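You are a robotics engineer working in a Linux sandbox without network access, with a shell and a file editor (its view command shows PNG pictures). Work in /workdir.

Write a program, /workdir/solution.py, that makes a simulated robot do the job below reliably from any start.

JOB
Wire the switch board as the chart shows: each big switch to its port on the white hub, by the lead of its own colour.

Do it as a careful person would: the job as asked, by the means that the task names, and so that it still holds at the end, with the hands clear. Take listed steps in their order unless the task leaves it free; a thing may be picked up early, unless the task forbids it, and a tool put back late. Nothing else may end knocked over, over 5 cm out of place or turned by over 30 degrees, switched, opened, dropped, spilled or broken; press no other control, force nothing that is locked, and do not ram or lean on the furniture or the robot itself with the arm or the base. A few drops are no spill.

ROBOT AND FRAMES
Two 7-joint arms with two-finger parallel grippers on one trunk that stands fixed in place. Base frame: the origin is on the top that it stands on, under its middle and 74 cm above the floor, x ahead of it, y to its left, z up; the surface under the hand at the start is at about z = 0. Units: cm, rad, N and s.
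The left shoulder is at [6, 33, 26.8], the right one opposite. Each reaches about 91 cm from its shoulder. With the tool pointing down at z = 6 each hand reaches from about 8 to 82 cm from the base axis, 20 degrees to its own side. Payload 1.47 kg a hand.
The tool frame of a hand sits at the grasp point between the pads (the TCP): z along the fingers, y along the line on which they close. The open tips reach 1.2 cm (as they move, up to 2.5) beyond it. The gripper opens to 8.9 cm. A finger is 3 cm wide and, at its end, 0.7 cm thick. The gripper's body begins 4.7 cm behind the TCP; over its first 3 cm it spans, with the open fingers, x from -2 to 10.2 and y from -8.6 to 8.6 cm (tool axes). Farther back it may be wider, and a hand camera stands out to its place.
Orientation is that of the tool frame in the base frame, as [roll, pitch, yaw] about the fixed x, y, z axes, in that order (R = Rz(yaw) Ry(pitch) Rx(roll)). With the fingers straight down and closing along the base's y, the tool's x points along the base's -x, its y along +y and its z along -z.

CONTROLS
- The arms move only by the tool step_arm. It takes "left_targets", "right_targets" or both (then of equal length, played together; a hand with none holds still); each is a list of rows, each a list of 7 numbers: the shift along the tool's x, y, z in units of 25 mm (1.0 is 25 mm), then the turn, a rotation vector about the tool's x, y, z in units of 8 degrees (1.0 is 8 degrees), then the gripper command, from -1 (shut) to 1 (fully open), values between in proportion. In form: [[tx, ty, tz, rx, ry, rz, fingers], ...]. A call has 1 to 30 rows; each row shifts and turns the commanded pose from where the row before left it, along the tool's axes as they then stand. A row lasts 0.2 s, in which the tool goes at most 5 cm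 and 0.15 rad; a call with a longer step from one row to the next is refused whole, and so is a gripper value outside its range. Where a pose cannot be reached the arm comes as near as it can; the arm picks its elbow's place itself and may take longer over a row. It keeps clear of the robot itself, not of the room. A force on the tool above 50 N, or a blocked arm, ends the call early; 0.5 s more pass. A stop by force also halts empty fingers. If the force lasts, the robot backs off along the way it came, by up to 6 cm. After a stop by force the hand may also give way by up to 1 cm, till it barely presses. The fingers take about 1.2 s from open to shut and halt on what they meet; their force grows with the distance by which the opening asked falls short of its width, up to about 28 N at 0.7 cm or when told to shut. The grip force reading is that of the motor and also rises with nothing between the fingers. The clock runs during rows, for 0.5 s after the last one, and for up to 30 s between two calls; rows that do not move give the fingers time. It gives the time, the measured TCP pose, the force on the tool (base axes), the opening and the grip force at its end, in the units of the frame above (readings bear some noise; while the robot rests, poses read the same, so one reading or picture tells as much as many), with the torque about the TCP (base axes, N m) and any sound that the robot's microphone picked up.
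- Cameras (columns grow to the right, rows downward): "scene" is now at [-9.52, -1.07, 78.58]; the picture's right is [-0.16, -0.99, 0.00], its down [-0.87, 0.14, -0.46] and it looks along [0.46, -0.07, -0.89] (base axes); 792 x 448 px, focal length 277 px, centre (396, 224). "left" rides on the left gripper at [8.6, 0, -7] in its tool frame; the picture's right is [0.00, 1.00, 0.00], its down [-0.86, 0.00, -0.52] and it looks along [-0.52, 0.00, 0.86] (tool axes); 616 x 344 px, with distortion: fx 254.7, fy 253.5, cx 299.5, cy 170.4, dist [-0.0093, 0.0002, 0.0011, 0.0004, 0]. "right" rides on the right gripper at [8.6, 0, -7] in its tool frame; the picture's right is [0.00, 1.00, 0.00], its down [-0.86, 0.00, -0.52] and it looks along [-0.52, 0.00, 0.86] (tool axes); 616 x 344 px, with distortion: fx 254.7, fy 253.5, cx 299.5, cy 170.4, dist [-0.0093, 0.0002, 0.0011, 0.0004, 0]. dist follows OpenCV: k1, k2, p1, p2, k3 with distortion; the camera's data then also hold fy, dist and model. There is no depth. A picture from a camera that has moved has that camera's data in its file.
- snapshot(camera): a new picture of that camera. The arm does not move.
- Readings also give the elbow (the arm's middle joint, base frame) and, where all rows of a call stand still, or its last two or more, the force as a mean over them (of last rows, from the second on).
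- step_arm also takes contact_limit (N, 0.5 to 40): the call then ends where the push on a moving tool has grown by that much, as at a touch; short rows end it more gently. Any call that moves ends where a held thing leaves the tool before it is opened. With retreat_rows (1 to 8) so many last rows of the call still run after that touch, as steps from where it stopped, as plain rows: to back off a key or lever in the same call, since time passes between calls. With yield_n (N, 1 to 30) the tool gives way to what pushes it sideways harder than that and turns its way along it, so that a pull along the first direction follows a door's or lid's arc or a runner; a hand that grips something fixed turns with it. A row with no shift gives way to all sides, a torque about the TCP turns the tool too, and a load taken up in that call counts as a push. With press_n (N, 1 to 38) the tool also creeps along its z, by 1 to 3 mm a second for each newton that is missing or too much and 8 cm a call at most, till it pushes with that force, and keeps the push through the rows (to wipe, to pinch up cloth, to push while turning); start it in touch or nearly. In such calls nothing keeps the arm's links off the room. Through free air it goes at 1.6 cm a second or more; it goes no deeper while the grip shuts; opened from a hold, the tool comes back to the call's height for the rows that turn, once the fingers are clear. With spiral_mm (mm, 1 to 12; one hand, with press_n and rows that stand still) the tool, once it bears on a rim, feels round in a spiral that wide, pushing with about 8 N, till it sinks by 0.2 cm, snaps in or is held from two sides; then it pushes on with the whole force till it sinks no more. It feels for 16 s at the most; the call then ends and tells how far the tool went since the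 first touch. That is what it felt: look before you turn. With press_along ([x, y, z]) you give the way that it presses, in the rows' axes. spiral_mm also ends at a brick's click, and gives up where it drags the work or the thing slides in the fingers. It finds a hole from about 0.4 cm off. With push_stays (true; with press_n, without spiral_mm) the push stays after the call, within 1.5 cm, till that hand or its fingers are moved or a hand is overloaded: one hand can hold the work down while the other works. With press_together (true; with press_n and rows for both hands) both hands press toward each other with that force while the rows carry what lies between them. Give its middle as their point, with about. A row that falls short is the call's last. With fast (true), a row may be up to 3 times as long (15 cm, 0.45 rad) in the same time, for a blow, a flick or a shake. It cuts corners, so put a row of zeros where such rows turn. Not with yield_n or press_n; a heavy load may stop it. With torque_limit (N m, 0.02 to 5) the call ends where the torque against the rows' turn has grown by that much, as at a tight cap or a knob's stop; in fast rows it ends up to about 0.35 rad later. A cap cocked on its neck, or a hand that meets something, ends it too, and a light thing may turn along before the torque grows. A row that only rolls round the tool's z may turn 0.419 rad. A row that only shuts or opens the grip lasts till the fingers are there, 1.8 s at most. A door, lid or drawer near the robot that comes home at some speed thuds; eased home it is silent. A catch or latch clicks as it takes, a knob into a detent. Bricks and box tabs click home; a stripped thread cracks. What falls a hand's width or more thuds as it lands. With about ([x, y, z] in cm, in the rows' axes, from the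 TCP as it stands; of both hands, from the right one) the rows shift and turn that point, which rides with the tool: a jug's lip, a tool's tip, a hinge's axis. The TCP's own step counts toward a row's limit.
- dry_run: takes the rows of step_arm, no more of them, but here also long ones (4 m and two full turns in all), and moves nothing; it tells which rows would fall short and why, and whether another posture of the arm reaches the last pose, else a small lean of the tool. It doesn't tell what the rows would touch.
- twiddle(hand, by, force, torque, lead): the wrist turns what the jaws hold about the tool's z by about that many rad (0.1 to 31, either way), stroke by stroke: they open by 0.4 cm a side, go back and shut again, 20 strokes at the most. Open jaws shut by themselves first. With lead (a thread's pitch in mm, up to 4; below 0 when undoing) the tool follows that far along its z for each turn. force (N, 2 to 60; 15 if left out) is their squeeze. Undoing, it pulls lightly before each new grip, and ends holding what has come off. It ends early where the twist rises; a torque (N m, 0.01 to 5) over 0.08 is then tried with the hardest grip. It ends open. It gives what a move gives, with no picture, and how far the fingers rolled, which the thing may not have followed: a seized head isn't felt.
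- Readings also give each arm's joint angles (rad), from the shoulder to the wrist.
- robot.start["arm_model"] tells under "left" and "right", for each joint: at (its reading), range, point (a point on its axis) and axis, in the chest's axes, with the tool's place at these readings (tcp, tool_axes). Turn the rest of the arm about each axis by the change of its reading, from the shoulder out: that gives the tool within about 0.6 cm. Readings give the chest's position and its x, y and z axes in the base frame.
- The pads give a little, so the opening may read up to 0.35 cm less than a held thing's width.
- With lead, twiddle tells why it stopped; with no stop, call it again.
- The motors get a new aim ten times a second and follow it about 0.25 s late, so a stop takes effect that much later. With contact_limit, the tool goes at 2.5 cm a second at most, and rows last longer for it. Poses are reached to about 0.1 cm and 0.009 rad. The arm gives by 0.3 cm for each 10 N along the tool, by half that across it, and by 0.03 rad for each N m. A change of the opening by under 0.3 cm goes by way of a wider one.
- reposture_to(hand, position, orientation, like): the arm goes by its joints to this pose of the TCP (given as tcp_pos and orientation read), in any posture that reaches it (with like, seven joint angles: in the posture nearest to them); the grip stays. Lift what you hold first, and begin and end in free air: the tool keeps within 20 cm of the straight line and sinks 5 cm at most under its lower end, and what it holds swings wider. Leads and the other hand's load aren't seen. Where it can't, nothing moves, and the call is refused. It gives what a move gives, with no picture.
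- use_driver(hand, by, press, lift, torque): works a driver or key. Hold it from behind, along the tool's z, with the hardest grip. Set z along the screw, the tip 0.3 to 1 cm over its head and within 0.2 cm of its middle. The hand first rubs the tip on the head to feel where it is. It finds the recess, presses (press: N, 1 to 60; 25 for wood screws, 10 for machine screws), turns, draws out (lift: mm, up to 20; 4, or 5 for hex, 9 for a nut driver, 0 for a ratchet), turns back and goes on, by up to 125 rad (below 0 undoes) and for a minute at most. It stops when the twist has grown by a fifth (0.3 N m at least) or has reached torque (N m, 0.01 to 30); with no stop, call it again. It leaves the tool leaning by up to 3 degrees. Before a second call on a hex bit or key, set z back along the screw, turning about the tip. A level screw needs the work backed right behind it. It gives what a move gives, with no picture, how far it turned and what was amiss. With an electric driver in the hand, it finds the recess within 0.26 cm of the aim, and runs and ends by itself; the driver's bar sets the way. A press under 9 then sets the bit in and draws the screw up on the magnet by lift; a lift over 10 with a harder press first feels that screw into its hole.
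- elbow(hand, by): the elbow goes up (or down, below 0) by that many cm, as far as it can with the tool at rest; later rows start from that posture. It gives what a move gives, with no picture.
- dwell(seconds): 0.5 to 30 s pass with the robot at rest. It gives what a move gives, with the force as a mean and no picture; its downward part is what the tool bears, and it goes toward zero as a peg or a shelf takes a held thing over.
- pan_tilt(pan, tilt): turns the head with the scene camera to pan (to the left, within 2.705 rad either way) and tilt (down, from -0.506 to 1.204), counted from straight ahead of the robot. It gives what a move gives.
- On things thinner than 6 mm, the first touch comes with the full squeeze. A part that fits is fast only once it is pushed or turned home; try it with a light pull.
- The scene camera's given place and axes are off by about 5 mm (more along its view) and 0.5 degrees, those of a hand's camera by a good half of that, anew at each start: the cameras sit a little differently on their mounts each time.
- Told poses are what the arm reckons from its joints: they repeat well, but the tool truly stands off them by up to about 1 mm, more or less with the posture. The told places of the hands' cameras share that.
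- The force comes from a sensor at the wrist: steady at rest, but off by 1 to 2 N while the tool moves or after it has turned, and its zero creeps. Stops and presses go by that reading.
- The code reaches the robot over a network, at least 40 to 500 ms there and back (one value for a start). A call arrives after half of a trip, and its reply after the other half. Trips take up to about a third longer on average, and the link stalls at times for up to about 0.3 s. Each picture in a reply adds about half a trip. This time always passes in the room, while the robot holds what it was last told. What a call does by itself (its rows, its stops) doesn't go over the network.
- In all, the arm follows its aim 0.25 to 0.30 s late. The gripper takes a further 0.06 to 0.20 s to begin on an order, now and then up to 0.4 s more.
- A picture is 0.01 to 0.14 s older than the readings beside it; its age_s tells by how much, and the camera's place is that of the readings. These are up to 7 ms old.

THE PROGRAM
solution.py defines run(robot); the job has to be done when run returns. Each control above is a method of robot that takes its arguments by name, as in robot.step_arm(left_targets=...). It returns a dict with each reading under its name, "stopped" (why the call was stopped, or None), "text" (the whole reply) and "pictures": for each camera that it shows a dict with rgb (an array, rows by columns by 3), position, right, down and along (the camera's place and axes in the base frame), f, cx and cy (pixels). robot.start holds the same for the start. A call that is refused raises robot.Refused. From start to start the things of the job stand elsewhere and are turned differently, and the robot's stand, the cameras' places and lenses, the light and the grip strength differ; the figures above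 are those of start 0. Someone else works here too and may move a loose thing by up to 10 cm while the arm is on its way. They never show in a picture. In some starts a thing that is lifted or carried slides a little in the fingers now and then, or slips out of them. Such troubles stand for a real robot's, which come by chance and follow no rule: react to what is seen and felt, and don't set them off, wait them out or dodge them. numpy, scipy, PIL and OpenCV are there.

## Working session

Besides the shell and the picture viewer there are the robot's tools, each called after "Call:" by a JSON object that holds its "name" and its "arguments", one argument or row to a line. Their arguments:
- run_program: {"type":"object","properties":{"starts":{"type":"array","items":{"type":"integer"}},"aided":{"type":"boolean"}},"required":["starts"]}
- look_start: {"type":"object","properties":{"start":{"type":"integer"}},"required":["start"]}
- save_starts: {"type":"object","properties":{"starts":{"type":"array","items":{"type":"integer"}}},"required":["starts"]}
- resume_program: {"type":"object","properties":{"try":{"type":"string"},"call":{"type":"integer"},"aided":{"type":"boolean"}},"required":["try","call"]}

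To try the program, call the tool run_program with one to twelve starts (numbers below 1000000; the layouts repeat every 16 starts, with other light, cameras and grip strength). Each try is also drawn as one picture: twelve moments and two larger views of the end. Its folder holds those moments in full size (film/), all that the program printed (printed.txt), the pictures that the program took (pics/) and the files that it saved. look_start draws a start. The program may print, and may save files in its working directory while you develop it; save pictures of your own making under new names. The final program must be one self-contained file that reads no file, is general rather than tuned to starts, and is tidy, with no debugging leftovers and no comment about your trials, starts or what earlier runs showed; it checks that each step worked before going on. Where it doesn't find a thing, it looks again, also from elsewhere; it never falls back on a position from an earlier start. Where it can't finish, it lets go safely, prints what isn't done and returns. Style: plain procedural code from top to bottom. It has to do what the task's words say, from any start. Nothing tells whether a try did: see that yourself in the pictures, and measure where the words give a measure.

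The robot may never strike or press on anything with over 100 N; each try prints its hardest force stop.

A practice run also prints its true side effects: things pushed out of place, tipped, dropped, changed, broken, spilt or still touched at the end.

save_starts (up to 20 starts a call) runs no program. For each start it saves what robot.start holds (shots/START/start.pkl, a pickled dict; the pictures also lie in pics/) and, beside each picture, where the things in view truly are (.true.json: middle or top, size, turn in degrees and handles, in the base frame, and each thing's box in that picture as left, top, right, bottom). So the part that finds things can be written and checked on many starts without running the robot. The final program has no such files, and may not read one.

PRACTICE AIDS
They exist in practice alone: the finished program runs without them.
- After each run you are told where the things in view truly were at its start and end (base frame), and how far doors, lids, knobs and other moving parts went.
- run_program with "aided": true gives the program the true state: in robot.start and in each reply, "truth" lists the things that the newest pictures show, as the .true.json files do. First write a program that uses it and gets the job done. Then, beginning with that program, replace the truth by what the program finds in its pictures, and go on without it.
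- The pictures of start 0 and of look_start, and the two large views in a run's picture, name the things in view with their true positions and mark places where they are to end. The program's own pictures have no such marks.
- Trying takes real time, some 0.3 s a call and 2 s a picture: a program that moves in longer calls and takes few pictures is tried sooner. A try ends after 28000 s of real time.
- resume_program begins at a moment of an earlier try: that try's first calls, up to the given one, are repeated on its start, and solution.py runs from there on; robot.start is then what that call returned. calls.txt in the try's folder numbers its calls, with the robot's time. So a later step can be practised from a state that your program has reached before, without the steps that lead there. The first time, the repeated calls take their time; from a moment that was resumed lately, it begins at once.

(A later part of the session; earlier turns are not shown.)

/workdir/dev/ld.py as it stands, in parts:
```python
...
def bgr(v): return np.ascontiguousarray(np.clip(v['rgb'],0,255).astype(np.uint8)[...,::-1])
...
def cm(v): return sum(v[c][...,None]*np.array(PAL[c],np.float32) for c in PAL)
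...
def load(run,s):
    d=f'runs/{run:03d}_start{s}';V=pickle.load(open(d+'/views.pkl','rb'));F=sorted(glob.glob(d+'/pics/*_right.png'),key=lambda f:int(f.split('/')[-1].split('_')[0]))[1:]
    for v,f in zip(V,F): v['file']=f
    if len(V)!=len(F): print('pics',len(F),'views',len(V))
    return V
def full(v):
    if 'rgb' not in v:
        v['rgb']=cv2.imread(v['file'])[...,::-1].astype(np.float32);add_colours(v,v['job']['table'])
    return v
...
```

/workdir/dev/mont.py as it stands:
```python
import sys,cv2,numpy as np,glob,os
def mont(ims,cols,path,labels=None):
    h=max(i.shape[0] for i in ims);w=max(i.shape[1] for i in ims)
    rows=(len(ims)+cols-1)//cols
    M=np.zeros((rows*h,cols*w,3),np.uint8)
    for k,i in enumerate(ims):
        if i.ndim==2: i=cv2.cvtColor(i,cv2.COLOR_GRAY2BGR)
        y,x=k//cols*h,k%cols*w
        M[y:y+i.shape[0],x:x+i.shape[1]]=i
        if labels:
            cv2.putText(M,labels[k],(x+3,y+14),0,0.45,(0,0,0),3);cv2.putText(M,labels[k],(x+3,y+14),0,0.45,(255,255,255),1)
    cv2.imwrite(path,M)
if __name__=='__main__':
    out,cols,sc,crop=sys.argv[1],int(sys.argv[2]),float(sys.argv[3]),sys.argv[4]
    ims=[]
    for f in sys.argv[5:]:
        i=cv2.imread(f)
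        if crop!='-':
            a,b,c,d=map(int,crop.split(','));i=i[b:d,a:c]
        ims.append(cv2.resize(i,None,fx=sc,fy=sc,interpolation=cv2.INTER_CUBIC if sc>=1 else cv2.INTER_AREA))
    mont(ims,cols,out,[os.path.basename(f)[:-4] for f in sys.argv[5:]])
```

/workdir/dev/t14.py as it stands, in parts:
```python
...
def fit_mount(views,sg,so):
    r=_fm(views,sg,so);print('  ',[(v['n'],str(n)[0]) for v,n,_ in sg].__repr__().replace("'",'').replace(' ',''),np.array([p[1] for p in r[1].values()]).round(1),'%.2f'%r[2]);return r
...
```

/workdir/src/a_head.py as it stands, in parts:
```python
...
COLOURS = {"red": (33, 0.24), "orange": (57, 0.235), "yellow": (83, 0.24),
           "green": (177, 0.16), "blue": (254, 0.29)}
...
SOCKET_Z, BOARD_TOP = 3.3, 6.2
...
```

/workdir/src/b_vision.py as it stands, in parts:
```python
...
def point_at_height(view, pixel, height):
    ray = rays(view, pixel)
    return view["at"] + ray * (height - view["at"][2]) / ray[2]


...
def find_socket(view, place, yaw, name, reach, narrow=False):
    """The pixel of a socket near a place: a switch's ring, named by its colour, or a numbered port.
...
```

```bash
cd /workdir && cat src/e_job.py src/z_dev.py; cat mk.sh dev/ed.py
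```

```text
# ---------------------------------------------------------------- getting to know the board

def raise_left_hand(job):
    place, axes = read_pose(job["now"], "left")
    rows = rows_through([(place, axes), (place * LEVEL + 56 * UP, axes)], AJAR, 3.5)
    job["now"] = job["robot"].step_arm(left_targets=rows)


def find_board(job):
    """Notes roughly where the switches are, from the head's camera; False if it doesn't see them."""
    robot = job["robot"]
    picture = robot.start["pictures"]["scene"]
    for pan in (None, 0.0, 0.3, -0.3):
        if pan is not None:
            move(job, (SHOULDER + [30, 0, 30], tool_axes(-0.5)))
            robot.pan_tilt(pan=pan, tilt=1.0)
            picture = robot.snapshot(camera="scene")["pictures"]["scene"]
        view = make_view(picture)
        row = find_switch_row(add_colours(view, table_colour(view, 25 * heading(0))))
        if row is not None:
            job.update(sockets=row, yaw=row_yaw(row.values()))
            return True
    return False


def measure_board(job, aside):
    """Measures all ten sockets and the camera's mount. Gives a close view of the hub, or None."""
    sockets = {colour: job["sockets"][colour] for colour in COLOURS}
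    lefts = np.sort([(place - by_board(job, 0, 0, 0)) @ leftward(job["yaw"]) for place in sockets.values()])
    hub = lefts[np.argmax(np.diff(lefts)):][:2].mean()
    views = [look_at_board(job, -13, aside, 24, 0.2), look_at_board(job, -13, aside, 13, 0.5),
             look_at_board(job, -3, hub + aside / 2, 11, 0.5)]
    rings = {colour: find_socket(views[1], place, job["yaw"], colour, 2.0) for colour, place in sockets.items()}
    if any(pixel is None for pixel in rings.values()):
        return None
    sockets = {colour: point_at_height(views[1], pixel, SOCKET_Z) for colour, pixel in rings.items()}
    mount, sockets, _ = fit_mount(views, [(views[1], *ring) for ring in rings.items()], sockets)
    rough = {"sockets": sockets, "yaw": row_yaw(sockets.values())}
    close = mounted(views[2], mount)
    ports = find_ports(close, by_board(rough, 0, hub, SOCKET_Z), rough["yaw"])
    if ports is None:
        return None
    sockets.update(enumerate(point_at_height(close, pixel, SOCKET_Z) for pixel in ports))
    sightings = [(view, name, find_socket(mounted(view, mount), place, rough["yaw"], name, 0.8))
                 for view in views for name, place in sockets.items() if in_clear_view(view, place)]
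    mount, sockets, scatter = fit_mount(views, [seen for seen in sightings if seen[2] is not None], sockets)
    if scatter > 0.8:
        return None
    job.update(mount=mount, sockets=sockets, yaw=row_yaw(sockets.values()))
    return mounted(views[2], mount)


def read_wiring(job):
    """The colour of the lead that belongs in each socket, or None."""
    reset_posture(job)
    for aside in (0, -3, 3, -6):
        hub_view = measure_board(job, aside)
        if hub_view is None:
            continue
        ports = [job["sockets"][number] for number in range(len(COLOURS))]
        words = chart_words(look_at_board(job, -10, aside - 5, 24, 0.9), np.mean(ports, axis=0), job["yaw"])
        numbers = words and match_labels(words, hub_view, ports, job["yaw"])
        if numbers:
            return {socket: colour for colour, number in numbers.items() for socket in (colour, int(number))}
    return None


def shift_sockets(job, seen):
    """Moves all the sockets' places as one, so that some of them come to where they were seen."""
    old, new = np.array([job["sockets"][name] for name in seen]), np.array(list(seen.values()))
    spokes = old - old.mean(axis=0)
    angle = np.cross(spokes, new - new.mean(axis=0))[:, 2].sum() / (np.sum(spokes ** 2) + 10)
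    job["sockets"] = {name: new.mean(axis=0) + turn(angle * UP) @ (place - old.mean(axis=0))
                      for name, place in job["sockets"].items()}
    job["yaw"] += angle


def follow_board(job):
    """Finds the board anew: by its caps if they have moved, then by its outermost empty sockets."""
    for left in (-3, 7, -13):
        view = look_at_board(job, -15, left, 25, 0.4)
        if caps_in_place(view, job["sockets"], job["yaw"]):
            break
        row = find_switch_row(view)
        if row is not None:
            shift_sockets(job, row)
            break
    empty = open_sockets(job, *COLOURS)
    seen = {}
    for name in empty[:1] + empty[1:][-1:]:
        place = job["sockets"][name]
        view = look_from(job, place - 3 * heading(job["yaw"]) + 8 * UP, job["yaw"], 0.5)
        pixel = find_socket(view, place, job["yaw"], name, 1.2)
        if pixel is not None:
            seen[name] = point_at_height(view, pixel, SOCKET_Z)
    if seen:
        shift_sockets(job, seen)


# ---------------------------------------------------------------- choosing a plug and a grip

def open_sockets(job, *colours):
    """The sockets that still lack the leads of some colours, from left to right."""
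    names = [name for name, wanted in job["wiring"].items() if wanted in colours and name not in job["seated"]]
    return sorted(names, key=lambda name: -job["sockets"][name][1])


def loose_plugs(job, view, colour, points):
    """The plugs of a colour that a view shows on a level grid of points, without those that are plugged in."""
    seated = [seated_plug(job, name) for name, wanted in job["wiring"].items() if wanted == colour]
    return [plug for plug in find_plugs(view, colour, points) if past_face(job, plug[:3]) < -0.5
            and all(plug_outline(view, other, project(view, plug[None, :3]))[0] > 1 for other in seated)]


def seated_plug(job, name):
    return np.r_[job["sockets"][name] - (PIN_TIP - PIN_LENGTH) * heading(job["yaw"]), job["yaw"], 0, 0]


def rate_lead(job, colour, plugs):
    """The cost of working on a lead now, which of its loose plugs to take, and the socket for that plug.

    A begun lead is finished first. Short ways come before long ones, as they drag less across the
    other leads, but no plug is carried past its own lead's other end."""
    names = open_sockets(job, colour)
    cost = 60 * len(names) + 50 * (len(names) - len(plugs)) + 25 * job["setbacks"][colour]
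    plugs = sorted(plugs, key=lambda plug: -plug[1])
    if len(plugs) < len(names):
        names.sort(key=lambda name: abs(job["sockets"][name][1] - plugs[0][1]))
    ways = [abs(job["sockets"][name][1] - plug[1]) for name, plug in zip(names, plugs)]
    first = int(np.argmin(ways))
    if len(plugs) == 2 and (job["sockets"][names[first]][1] - plugs[1 - first][1]) * (1 - 2 * first) < 3:
        first = 1 - first
    first = (first + job["setbacks"][colour] // 2) % len(plugs)
    return cost + sum(ways), colour, plugs[first], names[first]


def choose_plug(job):
    """Looks over the table. Gives the colour, the pose and the socket of the plug to take next, or None."""
    reset_posture(job)
    choices, unseen = [], {colour for colour in COLOURS if open_sockets(job, colour)}
    for lookout in np.roll(LOOKOUTS, -(sum(job["setbacks"].values()) // 2), axis=0):
        view = look_at_board(job, *lookout)
        if not caps_in_place(view, job["sockets"], job["yaw"]):
            follow_board(job)
        points = grid(by_board(job, 0, 0, BODY[2]), leftward(job["yaw"]), heading(job["yaw"]), (-45, 45), (-42, 0), 0.1)
        for colour in sorted(unseen):
            count = len(open_sockets(job, colour))
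            plugs = loose_plugs(job, view, colour, points)[:count]
            if plugs:
                choices.append(rate_lead(job, colour, plugs))
            if len(plugs) == count:
                unseen.remove(colour)
        if not unseen:
            break
    return min(choices, key=lambda choice: choice[0])[1:] if choices else None


def hand_yaw(plug):
    """The hand's yaw over a plug: the plug's own, or the opposite where the wrist can't turn so far."""
    outward = plug[:3] - SHOULDER
    yaw = wrap(plug[3])
    if yaw > np.arctan2(outward[1], outward[0]) - 0.1:
        return yaw - np.pi
    return yaw + np.pi if yaw < -2.9 else yaw


def inspect_plug(job, colour, plug):
    """Looks at a plug from both sides and from behind. Gives its pose and the clutter around it, or None."""
    yaw = hand_yaw(plug)
    views = [look_from(job, plug[:3] * LEVEL + ahead * heading(yaw) + left * leftward(yaw) + height * UP, yaw)
             for ahead, left, height in ((0, -9, 11), (4, 9, 11), (0, 0, TRAVEL_Z))]
    near = grid(plug[:3], leftward(0), heading(0), (-4, 4), (-4, 4), 0.1)
    for view in views[::-1]:
        found = loose_plugs(job, view, colour, near)
        if not found:
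            continue
        flat = min(found, key=lambda other: np.linalg.norm(other[:3] - plug[:3]))
        raised = [np.r_[point_at_height(view, project(view, flat[:3]), height), flat[3:]]
                  for height in np.arange(BODY[2], 4, 0.5)]
        start = max(raised, key=lambda other: sum(plug_score(each, colour, other) for each in views))
        fitted = fit_plug(views, colour, start, FREE)
        if fitted[2] + 0.5 * abs(fitted[4]) < BODY[2] + 0.15:
            fitted = fit_plug(views, colour, np.r_[fitted[:2], BODY[2], fitted[3], 0, 0], FLAT)
        if np.median([plug_score(each, colour, fitted) for each in views]) > 0.65:
            return fitted, find_clutter(views, colour, fitted)
    return None


def grip_pose(plug, along, clearance):
    """The hand's pose with the fingers around a point of a plug's axis and their tips off the table."""
    point = plug[:3] + along * plug_axes(plug)[:, 0]
    axes = reaching(point, turn(-np.clip(plug[4], 0, 0.3) * leftward(plug[3])) @ tool_axes(hand_yaw(plug)))
    lowest = (FINGER_CORNERS @ axes[2]).min()
    depth = max(FINGER_TIP - 0.45, (clearance - point[2] - lowest) / -axes[2, 2])
    return point - depth * axes[:, 2], axes


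def cramped(job, pose):
    """How far the hand in a pose would reach into the board or into a plug that sits in it."""
    corners = pose[0] + HAND_CORNERS @ pose[1].T
    overlaps = [0, *np.minimum(past_face(job, corners) + 1.0, BOARD_TOP + 0.6 - corners[:, 2])]
    for name in job["seated"]:
        spine = job["sockets"][name] - np.arange(5)[:, None] * heading(job["yaw"])
        overlaps += list(([2.4, 3.6, 4.0] - abs((spine - pose[0]) @ pose[1])).min(axis=1))
    return max(overlaps)


def plan_grip(job, plug, clutter, setbacks):
    """Where along a plug the fingers have room, its body if they can, and the hand's pose there."""
    points, solid = clutter
    wanted = -3.0 if setbacks % 3 == 2 else -0.6
    grips = []
    for along in (-0.6, -1.1, 0.5, 1.5, -2.0, -3.0, -4.0, -5.0, -6.0):
        pose = grip_pose(plug, along, 0.15)
        beside = (abs((points - pose[0]) @ pose[1]) < FINGER_CORNERS[0] + 0.15).all(axis=1)
        if beside.any() and along > SLEEVE_END:
            pose = grip_pose(plug, along, 0.48)
        grips.append((np.sum(beside & solid) + 300 * cramped(job, pose) + 10 * abs(along - wanted), along, pose))
    return min(grips, key=lambda grip: grip[0])[1:]


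def open_sides(job, plug, pose, clutter, setbacks):
    """Level shifts that bring a plug, gripped with a pose, out from under all cords: the shortest
    one, and one that takes it to a new place."""
    points, solid = clutter
    shifts = grid(np.zeros(3), heading(plug[3]), leftward(plug[3]), (-6, 6), (-6, 6), 0.5).reshape(-1, 3)
    rear = min((pose[0] - plug[:3]) @ heading(plug[3]) - 2, SLEEVE_END - 1)

    def in_the_way(things, share):
        x, y, _ = np.moveaxis((things - plug[:3] - share * shifts[:, None]) @ turn(plug[3] * UP), 2, 0)
        return np.sqrt(np.maximum(np.sum((x > rear) & (x < PIN_TIP + 0.4) & (abs(y) < 2), axis=1) - 4, 0))

    lengths = np.linalg.norm(shifts, axis=1)
    cost = lengths + in_the_way(points[points[:, 2] > plug[2] + 0.35], 1) + 0.5 * in_the_way(points[solid], 0.5)
    cost += 0.4 * shifts @ heading(job["yaw"] + 2.1 * (setbacks // 2))
    cost += [20 * cramped(job, (pose[0] + shift, pose[1])) for shift in shifts]
    nearness = np.maximum(past_face(job, plug[:3] + shifts) + 8, 0)
    return shifts[np.argmin(cost)], shifts[np.argmin(cost + 3 * np.maximum(3.5 - lengths, 0) + 2 * nearness)]


# ---------------------------------------------------------------- handling a plug
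# A hold is the middle and the direction of the gripped plug, both in the tool frame.

def take(job, pose, aside):
    """Shuts the fingers at a pose; False if they can't get there or find nothing. With a shift
    aside, they come down there and then brush over the plug, which pushes cords off it."""
    over = pose[0] + 2 * BODY[2] * UP, pose[1]
    entry = over[0] + aside, pose[1]
    job["gap"] = 0.3 if aside.any() else AJAR
    travel(job, entry)
    if aside.any():
        if not (move(job, entry, step=0.4, contact_limit=5) and move(job, over, step=0.3, contact_limit=5)):
            return False
        set_gap(job, AJAR)
    if move(job, pose, step=0.4, contact_limit=5) and settle(job, pose, FINGER_TIP * UP):
        return set_gap(job, SHUT) > 0.1
    nudge(job, UP, step=0.4)
    return False


def let_go(job):
    """Opens the fingers and lifts them. Where a cord holds them back, they wriggle free."""
    set_gap(job, AJAR)
    for twist in (0, -0.5, 0.5):
        place, axes = read_pose(job["now"])
        clear = place - 1.5 * axes[:, 2], turn(twist * UP) @ axes
        if move(job, clear, above(clear), step=0.5, contact_limit=5):
            return


def plug_slide(view, colour, hold):
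    """How far ahead of its hold a view shows the plug between the fingers; None if it isn't there."""
    place, axes = view["tool"]
    along = axes @ hold[1]
    angles = Rotation.from_matrix(np.c_[along, axes[:, 1], np.cross(along, axes[:, 1])]).as_euler("ZYX")
    plug = np.r_[place + axes @ hold[0], angles * [1, -1, 1]]
    fitted = fit_plug([view], colour, plug, (1, 1, 0, 0, 0, 0))
    pixels, own, _ = window(view, colour, fitted[:3])
    shown = np.mean(own[plug_outline(view, fitted, pixels, [BODY_CORNERS]) < 0] > 0.2)
    NOTE('held', shown, view["gap"], plug, TERR(colour, plug))
    return (fitted[:3] - plug[:3]) @ along if shown > 0.45 and view["gap"] > 2 * BODY[1] - 0.15 else None


def push_home(job, socket, tip):
    """Pushes the held plug, whose tip is at a point of the tool frame, into a socket until it snaps.

    A pin that misses feels for the hole. One that binds is let loose to line up with the hole, as
    a harder push would shove the board."""
    ahead = heading(job["yaw"])

    def depth():
        place, axes = read_pose(job["now"])
        return (place + axes @ tip - socket) @ ahead

    job["heard"] = ""
    nudge(job, (PIN_LENGTH - depth()) * ahead, step=0.2, contact_limit=7)
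    if depth() < 0.4:
        pose = read_pose(job["now"])
        move(job, pose, pose, press_n=9, spiral_mm=6, press_along=(ahead @ pose[1]).tolist())
    if depth() < 0.4:
        return False
    stroke = PIN_LENGTH + 0.7 - depth()
    for force in (14, 15, 17):
        if nudge(job, stroke * ahead, step=0.12, contact_limit=force):
            nudge(job, 0.05 * np.dot(job["now"]["right_wrist_force"], ahead) * ahead)
        if "snap" in job["heard"]:
            return True
        set_gap(job, job["now"]["right_finger_gap"] + 0.5)
        nudge(job, -0.15 * ahead)
        if set_gap(job, SHUT) < BODY[1]:
            break
    return False


def insert(job, name, hold):
    """Carries the held plug to its socket and plugs it in; False if it is not in."""
    colour, socket, ahead = job["wiring"][name], job["sockets"][name], heading(job["yaw"])
    tip = hold[0] + PIN_TIP * hold[1]
    upright = tool_axes(job["yaw"] - np.pi * (hold[1][0] > 0))
    axes = reaching(socket - 2 * ahead, turn(-np.arcsin(hold[1][2]) * leftward(job["yaw"])) @ upright, ahead)
    before = socket - 1.5 * ahead - axes @ tip, axes
    lifted = above(read_pose(job["now"]))
    if not (move(job, lifted, contact_limit=5) and travel(job, (lifted[0], reaching(lifted[0], upright)))
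            and move(job, above(before), contact_limit=6)
            and caps_in_place(look(job), job["sockets"], job["yaw"]) and move(job, before, contact_limit=5)):
        return False
    view = look(job)
    slide = plug_slide(view, colour, hold)
    if slide is None or abs(slide) > 0.35:
        return False
    pixel = find_socket(view, socket, job["yaw"], name, 0.4, narrow=True) if hold[1][0] < 0 else None
    if pixel is not None:
        ray = rays(view, pixel)
        error = view["at"] + ray * ((socket - view["at"]) @ ahead) / (ray @ ahead) - socket
        NOTE('socket error', error)
        socket = socket + error * [1, 1, 0.5]
    before = socket - 0.6 * ahead - axes @ tip, axes
    if move(job, before, step=0.5, contact_limit=6) and settle(job, before, tip) and push_home(job, socket, tip):
        return True
    move(job, (before[0] - ahead, axes), step=0.4)
    job["missed"] = True
    return False


def plug_in(job, colour, plug, name):
    """One try at a plug: it is plugged in if it can be taken by its body, else laid in the open."""
    seen = inspect_plug(job, colour, plug)
    if seen is None:
        return False
    plug, clutter = seen
    setbacks = job["setbacks"][colour]
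    along, pose = plan_grip(job, plug, clutter, setbacks)
    aside, away = open_sides(job, plug, pose, clutter, setbacks)
    direction = plug_axes(plug)[:, 0] @ pose[1] * [1, 0, 1]
    usable = -BODY[0] < along < 0 and -0.12 < direction[2] < 0.35
    hold = None
    if take(job, pose, aside) and usable and job["now"]["right_finger_gap"] < (1.75 if setbacks else 1.35):
        place, axes = read_pose(job["now"])
        hold = (plug[:3] - place) @ axes * [1, 0, 1], direction / np.linalg.norm(direction)
        slide = plug_slide(look(job), colour, hold)
        hold = None if slide is None or not -0.4 < slide < 0.9 else (hold[0] + slide * (abs(slide) > 0.25) * hold[1], hold[1])
    level = pose[0] * LEVEL + (job["now"]["right_tcp_pos"][2] + 0.2) * UP
    move(job, (level + aside, pose[1]), step=0.3, contact_limit=6)
    done = hold is not None and insert(job, name, hold)
    if not done and job["gap"] == SHUT and job["now"]["right_finger_gap"] > 0.1:
        if hold is not None:
            travel(job, (level + away, pose[1]))
        move(job, (level + away, pose[1]), step=0.3, contact_limit=5)
    let_go(job)
    return done


def check_socket(job, name):
    """Whether a socket's plug is seen to sit in it. One that stands out of it is pushed home."""
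    colour, home, ahead = job["wiring"][name], seated_plug(job, name), heading(job["yaw"])
    view = look_from(job, home[:3] + 5 * ahead + 8 * UP, job["yaw"])
    plug = fit_plug([view], colour, home, (1, 0.1, 0, 0, 0, 0.5))
    NOTE('check', name, (plug - home)[0], plug_score(view, colour, plug))
    if plug_score(view, colour, plug) < 0.6:
        return False
    if (home[:3] - plug[:3]) @ ahead < 0.3 and name in job["seated"]:
        return True
    pose = grip_pose(plug, -0.9, 0)
    tip = (plug[:3] + PIN_TIP * ahead - pose[0]) @ pose[1]
    snapped = take(job, pose, np.zeros(3)) and push_home(job, job["sockets"][name], tip)
    let_go(job)
    return snapped or name in job["seated"]


# ---------------------------------------------------------------- the job

def wire_board(job):
    """Works through the plugs until a look at all the sockets leaves nothing that can be done."""
    for _ in range(ATTEMPTS):
        choice = choose_plug(job)
        if choice is None:
            believed = job["seated"]
            names = sorted(job["wiring"], key=lambda name: -job["sockets"][name][1])
            job["seated"] = {name for name in names if check_socket(job, name)}
            if job["seated"] >= believed:
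                return
            continue
        colour, plug, name = choice
        job["missed"] = False
        if plug_in(job, colour, plug, name):
            job["seated"].add(name)
            job["setbacks"][colour] = 0
        else:
            job["setbacks"][colour] += 1
        if job["missed"]:
            follow_board(job)


def run(robot):
    job = {"robot": robot, "now": robot.start, "gap": WIDE, "heard": "", "table": None, "mount": np.zeros(6),
           "seated": set(), "setbacks": dict.fromkeys(COLOURS, 0)}
    raise_left_hand(job)
    if not find_board(job):
        print("Not done: the switch board was not found.")
        return
    job["wiring"] = read_wiring(job)
    if job["wiring"] is None:
        print("Not done: the chart or the hub's labels could not be read.")
        return
    job["gap"] = AJAR
    wire_board(job)
    look_at_board(job, *LOOKOUTS[0])
    for name in open_sockets(job, *COLOURS):
        print(f"Not done: the {job['wiring'][name]} lead is not in", "its switch." if name in COLOURS else "the hub.")


# ---- development logging
import pickle, time, traceback
np.set_printoptions(precision=2, suppress=True, linewidth=250)
DBG = {}
_L = {"depth": 0, "views": [], "truth": None, "calls": 0, "f": None, "ev": []}


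def _s(x):
    if isinstance(x, dict):
        if "rgb" in x: return "<view %s>" % x.get("n")
        if "robot" in x: return ""
        return "{" + ", ".join(f"{k}:{_s(v)}" for k, v in x.items()) + "}"
    if isinstance(x, np.ndarray):
        if x.shape == (3, 3): return "R" + str(Rotation.from_matrix(x @ np.diag([-1., 1, -1])).as_euler("ZYX"))
        return str(x) if x.size < 13 else f"<{x.shape}>"
    if isinstance(x, (list, tuple)): return "(" + ", ".join(_s(v) for v in x[:12]) + ")"
    if isinstance(x, (float, np.floating)): return "%.2f" % x
    return str(x)


def NOTE(*a):
    _L["f"].write(" " * _L["depth"] + " ".join(_s(x) for x in a) + "\n"); _L["f"].flush()


def TERR(colour, plug):
    L = [t for t in _L["truth"] or [] if t["name"] == colour + " plug"]
    if not L: return None
    t = min(L, key=lambda t: np.linalg.norm(t["centre"] - plug[:3]))
    d = plug[:3] + 0.25 * plug_axes(plug)[:, 0] - t["centre"]
    return np.array([d @ heading(plug[3]), d @ leftward(plug[3]), d[2], (np.degrees(plug[3]) - t["yaw"]) % 180 - 90, t["tilt"] - 90])


class _Robot:
    def __init__(self, robot): self.r = robot; self.start = robot.start; self.Refused = robot.Refused
    def __getattr__(self, name):
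        def call(**k):
            r = getattr(self.r, name)(**k); _L["calls"] += 1
            if r.get("truth") and name == "snapshot": _L["truth"] = r["truth"]
            if "right_tcp_pos" in r:
                extra = [l[:110] for l in r["text"].split("\n") if not l.startswith(("t:", "left", "right", "chest", "head ", "stops so far"))]
                NOTE("#%d" % _L["calls"], "t", r["t"], np.array(r["right_tcp_pos"]), read_pose(r)[1], "F", np.array(r["right_wrist_force"]), "gap", r["right_finger_gap"],
                     "j7", r["right_joint angles"][6], {a: b for a, b in k.items() if "targets" not in a}, *extra)
                _L["t"] = r["t"]
            return r
        return call


def _trace(name):
    inner = globals()[name]
    def outer(*a, **k):
        NOTE(">", name, *[x for x in a if not isinstance(x, list)]); _L["depth"] += 1
        try: r = inner(*a, **k)
        finally: _L["depth"] -= 1
        NOTE("<", name, r, TERR(a[1], r[0]) if name == "inspect_plug" and r else "")
        if name == "plug_in": _L["ev"].append(a[1][0].upper() if r else a[1][0])
        if name in ("inspect_plug", "plan_grip", "choose_plug", "open_sides", "plug_slide"): _L["views"][-1].setdefault("res", []).append((name, [x for x in a[1:] if not isinstance(x, dict)], r))
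        return r
    globals()[name] = outer


for _n in "read_wiring choose_plug inspect_plug plan_grip open_sides take plug_slide push_home insert plug_in follow_board let_go".split():
    if _n in globals(): _trace(_n)
_look = look


def look(job):
    v = _look(job); v["n"] = _L["calls"]
    tag = next(f.name for f in traceback.extract_stack()[-2::-1] if not f.name.startswith(("look", "<")))
    _L["views"].append(dict({k: v[k] for k in ("at", "axes", "focal", "centre", "dist", "told", "tool", "gap", "n")}, truth=_L["truth"], tag=tag,
                            job=pickle.loads(pickle.dumps({k: x for k, x in job.items() if k not in ("robot", "now")}))))
    NOTE("look", v["n"], tag)
    return v


_run = run
ATTEMPTS = 24


def run(robot):
    _L["f"] = open("log.txt", "w"); t0 = time.process_time()
    try: _run(_Robot(robot))
    except Exception: print(traceback.format_exc()[-600:])
    pickle.dump(_L["views"], open("views.pkl", "wb"))
    print("".join(_L["ev"]), "t", _L.get("t"), "cpu %.0f" % (time.process_time() - t0))
#!/bin/sh
cd /workdir
if [ "$1" = final ]; then cat src/[a-y]_*.py > solution.py; else cat src/[a-z]_*.py > solution.py; fi
python3 -c "import solution" && wc -l solution.py
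def sub(path, old, new):
    path='src/'+{'a':'a_head','b':'b_vision','c':'c_plugs','d':'d_motion','e':'e_job','z':'z_dev'}[path]+'.py'
    s=open(path).read(); assert s.count(old)==1,(path,old,s.count(old)); open(path,'w').write(s.replace(old,new))
def fn(path, name, new):
    import re
    path='src/'+{'a':'a_head','b':'b_vision','c':'c_plugs','d':'d_motion','e':'e_job','z':'z_dev'}[path]+'.py'
    s=open(path).read(); m=re.search(r'^def '+name+r'\(.*?(?=\n\n\n|\n?\Z)',s,re.S|re.M); assert m,name
    open(path,'w').write(s[:m.start()]+new.strip('\n')+s[m.end():] if new else s[:m.start()]+s[m.end()+3:])
```

```bash
cd /workdir && cat dev/t14.py dev/ld.py dev/why.py dev/lg.sh dev/vw.py dev/bm.py; ls runs; ls dev
```

```text
exec(open('dev/ld.py').read())
_fm=fit_mount
def fit_mount(views,sg,so):
    r=_fm(views,sg,so);print('  ',[(v['n'],str(n)[0]) for v,n,_ in sg].__repr__().replace("'",'').replace(' ',''),np.array([p[1] for p in r[1].values()]).round(1),'%.2f'%r[2]);return r
for s in map(int,sys.argv[2:]):
    V=[full(v) for v in load(int(sys.argv[1]),s)[:3]];J=dict(V[0]['job']);it=iter(V)
    look_at_board=lambda *a: next(it)
    print(s,np.array([p[1] for p in J['sockets'].values()]).round(1),[v['gap'] for v in V]);measure_board(J,0)
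import glob,pickle,json,sys,time
DBG={}
sys.path.insert(0,'dev')
from mont import mont
for f in sorted(glob.glob('src/[a-y]_*.py')): exec(compile(open(f).read(),f,'exec'))
np.set_printoptions(precision=3,suppress=True,linewidth=200)
def old_view(p,table=None):
    v=make_view(p);h=p['cam'];r=p['reading']
    v['tool']=(np.array(r[h+'_tcp_pos']),Rotation.from_euler('xyz',r[h+'_orientation']).as_matrix());v['gap']=r[h+'_finger_gap']
    v['told']=(v['at'],v['axes']);v['truth']=p.get('truth')
    return v if table is None else add_colours(v,table)
def bgr(v): return np.ascontiguousarray(np.clip(v['rgb'],0,255).astype(np.uint8)[...,::-1])
PAL={'red':(0,0,255),'orange':(0,140,255),'yellow':(0,255,255),'green':(0,200,0),'blue':(255,80,0)}
def cm(v): return sum(v[c][...,None]*np.array(PAL[c],np.float32) for c in PAL)
def draw_plug(im,v,plug,sc=1,col=(255,255,255),off=(0,0)):
    A=plug_axes(plug)
    for part in (BODY_CORNERS,SLEEVE_CORNERS,np.array([[1.2,0,0],[2.6,0,0],[2.6,0,.01]])):
        h=cv2.convexHull(((project(v,plug[:3]+part@A.T)-off+0.5)*sc-0.5).astype(np.float32))
        cv2.polylines(im,[(h*16).astype(np.int32)],True,col,1,cv2.LINE_AA,4)
def crop_plug(v,plug,half=45,sc=3,draw=True):
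    c=project(v,plug[:3]).round().astype(int);im=cv2.copyMakeBorder(bgr(v),400,400,400,400,0)
    c=np.clip(c,-300,[900,640])
    im=cv2.resize(im[c[1]+400-half:c[1]+400+half,c[0]+400-half:c[0]+400+half],None,fx=sc,fy=sc,interpolation=cv2.INTER_CUBIC)
    if draw: draw_plug(im,v,plug,sc,off=c-half)
    return im
def terr(T,colour,plug):
    L=[t for t in T or [] if t['name']==colour+' plug']
    if not L: return np.full(4,99.)
    t=min(L,key=lambda t:np.linalg.norm(t['centre']-plug[:3]))
    d=plug[:3]+0.1*heading(plug[3])-t['centre']
    return np.array([d@heading(plug[3]),d@leftward(plug[3]),d[2],(np.degrees(plug[3])-t['yaw'])%180-90])
def load(run,s):
    d=f'runs/{run:03d}_start{s}';V=pickle.load(open(d+'/views.pkl','rb'));F=sorted(glob.glob(d+'/pics/*_right.png'),key=lambda f:int(f.split('/')[-1].split('_')[0]))[1:]
    for v,f in zip(V,F): v['file']=f
    if len(V)!=len(F): print('pics',len(F),'views',len(V))
    return V
def full(v):
    if 'rgb' not in v:
        v['rgb']=cv2.imread(v['file'])[...,::-1].astype(np.float32);add_colours(v,v['job']['table'])
    return v
def NOTE(*a): pass
def TERR(*a): pass
import sys,re
run=int(sys.argv[1]);al='-a' in sys.argv
for s in [a for a in sys.argv[2:] if a!='-a']:
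    T=open(f'runs/{run:03d}_start{s}/log.txt').read()
    for m in re.finditer(r'^> plug_in(.*?)^< plug_in (\w+)',T,re.S|re.M):
        B=m.group(1);L=B.split('\n');n=re.search(r'#(\d+)',B).group(1)
        ev=[];ctx=[]
        for l in L[1:]:
            t=l.strip()
            if t.startswith('>'): ctx.append(t.split()[1])
            if t.startswith('<'):
                f=ctx.pop()
                if f=='inspect_plug': ev.append('insp '+re.sub(r'\s+',' ',t[15:].split(',')[0].strip('( ')))
                if f=='plan_grip': ev.append('al'+t.split()[2].strip('(,'))
                if f=='open_sides': ev.append('d'+re.sub(r'\s+',' ',t[13:].strip()).replace(' 0. ]',']').replace(' 0.]',']'))
                if f in('take','push_home') and 'False' in t: ev.append(f+'!')
                if f=='plug_slide': ev.append('sl '+t.split()[2])
            if t.startswith('held'): ev.append('h'+'/'.join(t.split()[1:3]))
            if t.startswith('#') and ('stopped' in t or 'heard' in t) and 'push_home' not in ctx: ev.append(t.split()[0]+' '+(ctx[-1] if ctx else '')+' STOP '+t.split('}')[-1].split('):')[-1][:24].replace('the force on the tool c',''))
            if 'contact_limit:15' in t or 'contact_limit:17' in t: ev.append('REGRIP')
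            if 'spiral_mm' in t: ev.append('spiral')
            if 'passed its limit' in t or 'pop' in t: ev.append('!!'+t.split()[0])
        if m.group(2)=='False' or al or any('STOP' in e or 'REGRIP' in e or '!!' in e for e in ev): print(s,'#'+n,L[0].split()[0],'>',L[0].split()[-1],m.group(2)[0],'|',' '.join(ev))
#!/bin/sh
# run start from to
awk -v a=$3 -v b=$4 '$1~/^#/{n=substr($1,2)+0} n>b{exit} n>=a{print}' runs/$(printf %03d $1)_start$2/log.txt | sed -E 's/ +/ /g; s/stopped in row ([0-9]+) \(right hand\): the force on the tool changed.*/STOP\1/; s/contact_limit/cl/' | cut -c1-${5:-170}
exec(open('dev/ld.py').read())
ims=[];lb=[]
for spec in sys.argv[2:]:
    run,s,ns=spec.split(':');V=load(int(run),int(s))
    for n in ns.split(','):
        v=full(min(V,key=lambda v:abs(v['n']-int(n))));im=bgr(v)
        for nm,ar,r in v.get('res',[]):
            if nm=='choose_plug' and r: draw_plug(im,v,r[1])
            if nm=='inspect_plug' and r: draw_plug(im,v,r[0])
        im=im[::-1,::-1]
        if sys.argv[1]=='c': im=cv2.resize(im[40:280,196:436],None,fx=1.6,fy=1.6,interpolation=cv2.INTER_CUBIC)
        ims.append(np.ascontiguousarray(im));lb.append(f"{s}:{v['n']} {v['tag']}")
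mont(ims,min(len(ims),5 if sys.argv[1]=='c' else 3),'v/a.png',lb)
exec(open('dev/ld.py').read())
run=int(sys.argv[1])
for s in map(int,sys.argv[2:]):
    last=None
    for v in load(run,s):
        b=[(t['centre'],t['yaw']) for t in v['truth'] or [] if t['name']=='switch board']
        if b and b!=last: print(s,v['n'],v['tag'],b);last=b
002_start0
003_start0
004_start0
005_start0
005_start1
005_start11
005_start12
005_start14
005_start2
005_start3
005_start4
005_start5
005_start6
005_start7
005_start9
006_start0
006_start6
007_start0
008_start0
008_start1
008_start3
008_start6
009_start1
010_start6
011_start3
012_start3
013_start1
014_start11
014_start13
014_start14
014_start2
014_start4
014_start6
014_start7
014_start9
bm.py
cal005.pkl
cal005b.pkl
cam.py
ed.py
head.py
ins.py
lay.py
ld.py
lg.sh
m1.py
m2.py
m3.py
mont.py
surv.py
t1.py
t10.py
t11.py
t12.py
t13.py
t14.py
t2.py
t3.py
t4.py
t5.py
t6.py
t7.py
t8.py
t9.py
vw.py
why.py
```

```bash
cd /workdir && cat > dev/t15.py <<'E'
exec(open('dev/ld.py').read())
for s in map(int,sys.argv[2:]):
    V=[full(v) for v in load(int(sys.argv[1]),s)[:3]];J=dict(V[0]['job'])
    sockets={c:J['sockets'][c] for c in COLOURS}
    rings={c:find_socket(V[1],p,J['yaw'],c,2.0) for c,p in sockets.items()}
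    print(s,J['yaw'],[(t['centre'],t['yaw']) for t in V[1]['truth'] if t['name']=='switch board'])
    for c in COLOURS: print('  ',c,sockets[c],rings[c],point_at_height(V[1],rings[c],SOCKET_Z))
    so={c:point_at_height(V[1],rings[c],SOCKET_Z) for c in COLOURS}
    m,so2,sc=fit_mount(V,[(V[1],*r) for r in rings.items()],so);print(m,sc,np.array(list(so2.values())).T)
E
python3 dev/t15.py 14 7 13 14
```

```text
7 0.006559801492280536 [([50.1, 8.5, 3.1], -90.0)]
   red [44.75 31.98  3.3 ] [509.711 173.196] [41.59 27.26  3.3 ]
   orange [ 45.25 -16.27   3.3 ] [ 77.592 197.154] [ 47.089 -17.014   3.3  ]
   yellow [45.   25.23  3.3 ] [468.922 197.028] [47.001 26.57   3.3  ]
   green [45.   18.48  3.3 ] [403.982 197.457] [47.13  19.359  3.3  ]
   blue [45.   -9.02  3.3 ] [133.965 176.631] [42.321 -8.008  3.3  ]
[ 0.239 -0.032  0.378  0.     0.002 -0.001] 3.802189338965108 [[ 45.62   45.79   45.636  45.662  45.768]
 [ 29.977 -15.878  25.618  18.726  -9.828]
 [  3.3     3.3     3.3     3.3     3.3  ]]
13 -0.0011284846479384576 [([46.0, 1.0, 3.1], -90.0)]
   red [41.75  25.253  3.3  ] [504.339 171.839] [38.294 20.066  3.3  ]
   orange [ 41.75  -23.247   3.3  ] [ 62.428 187.437] [ 41.176 -23.517   3.3  ]
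   yellow [41.75  18.253  3.3  ] [469.446 187.124] [41.487 18.63   3.3  ]
   green [42.    11.503  3.3  ] [401.239 187.469] [41.514 11.537  3.3  ]
   blue [ 41.75  -15.997   3.3  ] [133.656 187.668] [ 41.308 -16.15    3.3  ]
[-0.613  0.177  0.471  0.007  0.001 -0.004] 1.8516925276260268 [[ 41.511  42.116  41.558  41.649  42.015]
 [ 21.745 -23.601  18.233  11.369 -16.03 ]
 [  3.3     3.3     3.3     3.3     3.3  ]]
14 -0.013828559862710638 [([46.0, 1.0, 3.1], -90.0)]
   red [43.    24.791  3.3  ] [518.083 184.677] [42.422 23.041  3.3  ]
   orange [ 42.25  -23.709   3.3  ] [ 65.18  184.718] [ 41.177 -23.245   3.3  ]
   yellow [42.75  17.791  3.3  ] [445.654 181.022] [41.407 15.063  3.3  ]
   green [43.    10.791  3.3  ] [380.803 185.371] [42.219  8.807  3.3  ]
   blue [ 42.5   -16.459   3.3  ] [137.198 184.316] [ 41.3   -15.903   3.3  ]
[-0.349 -0.053  0.215  0.004  0.    -0.003] 0.4672948333222382 [[ 42.448  41.757  42.337  42.238  41.868]
 [ 22.631 -23.503  15.2     8.605 -16.096]
 [  3.3     3.3     3.3     3.3     3.3  ]]
```

```bash
cd /workdir && cat > dev/t16.py <<'E'
exec(open('dev/ld.py').read())
ims=[];lb=[]
for s in map(int,sys.argv[2:]):
    V=[full(v) for v in load(int(sys.argv[1]),s)[:3]];J=dict(V[0]['job'])
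    im=bgr(V[1]);c2=cm(V[1]).clip(0,255).astype(np.uint8)
    for I in (im,c2):
        I=cv2.resize(I[130:240],None,fx=2.5,fy=2.5,interpolation=cv2.INTER_CUBIC)
        for c in COLOURS:
            p=find_socket(V[1],J['sockets'][c],J['yaw'],c,2.0)
            cv2.drawMarker(I,tuple(((p-[0,130]+.5)*2.5).astype(int).tolist()),(255,255,255),cv2.MARKER_CROSS,8)
        ims.append(np.ascontiguousarray(I[::-1,::-1]));lb.append(str(s))
mont(ims,1,'v/a.png',lb)
E
python3 dev/t16.py 14 7 14
```

```text
(no output)
```

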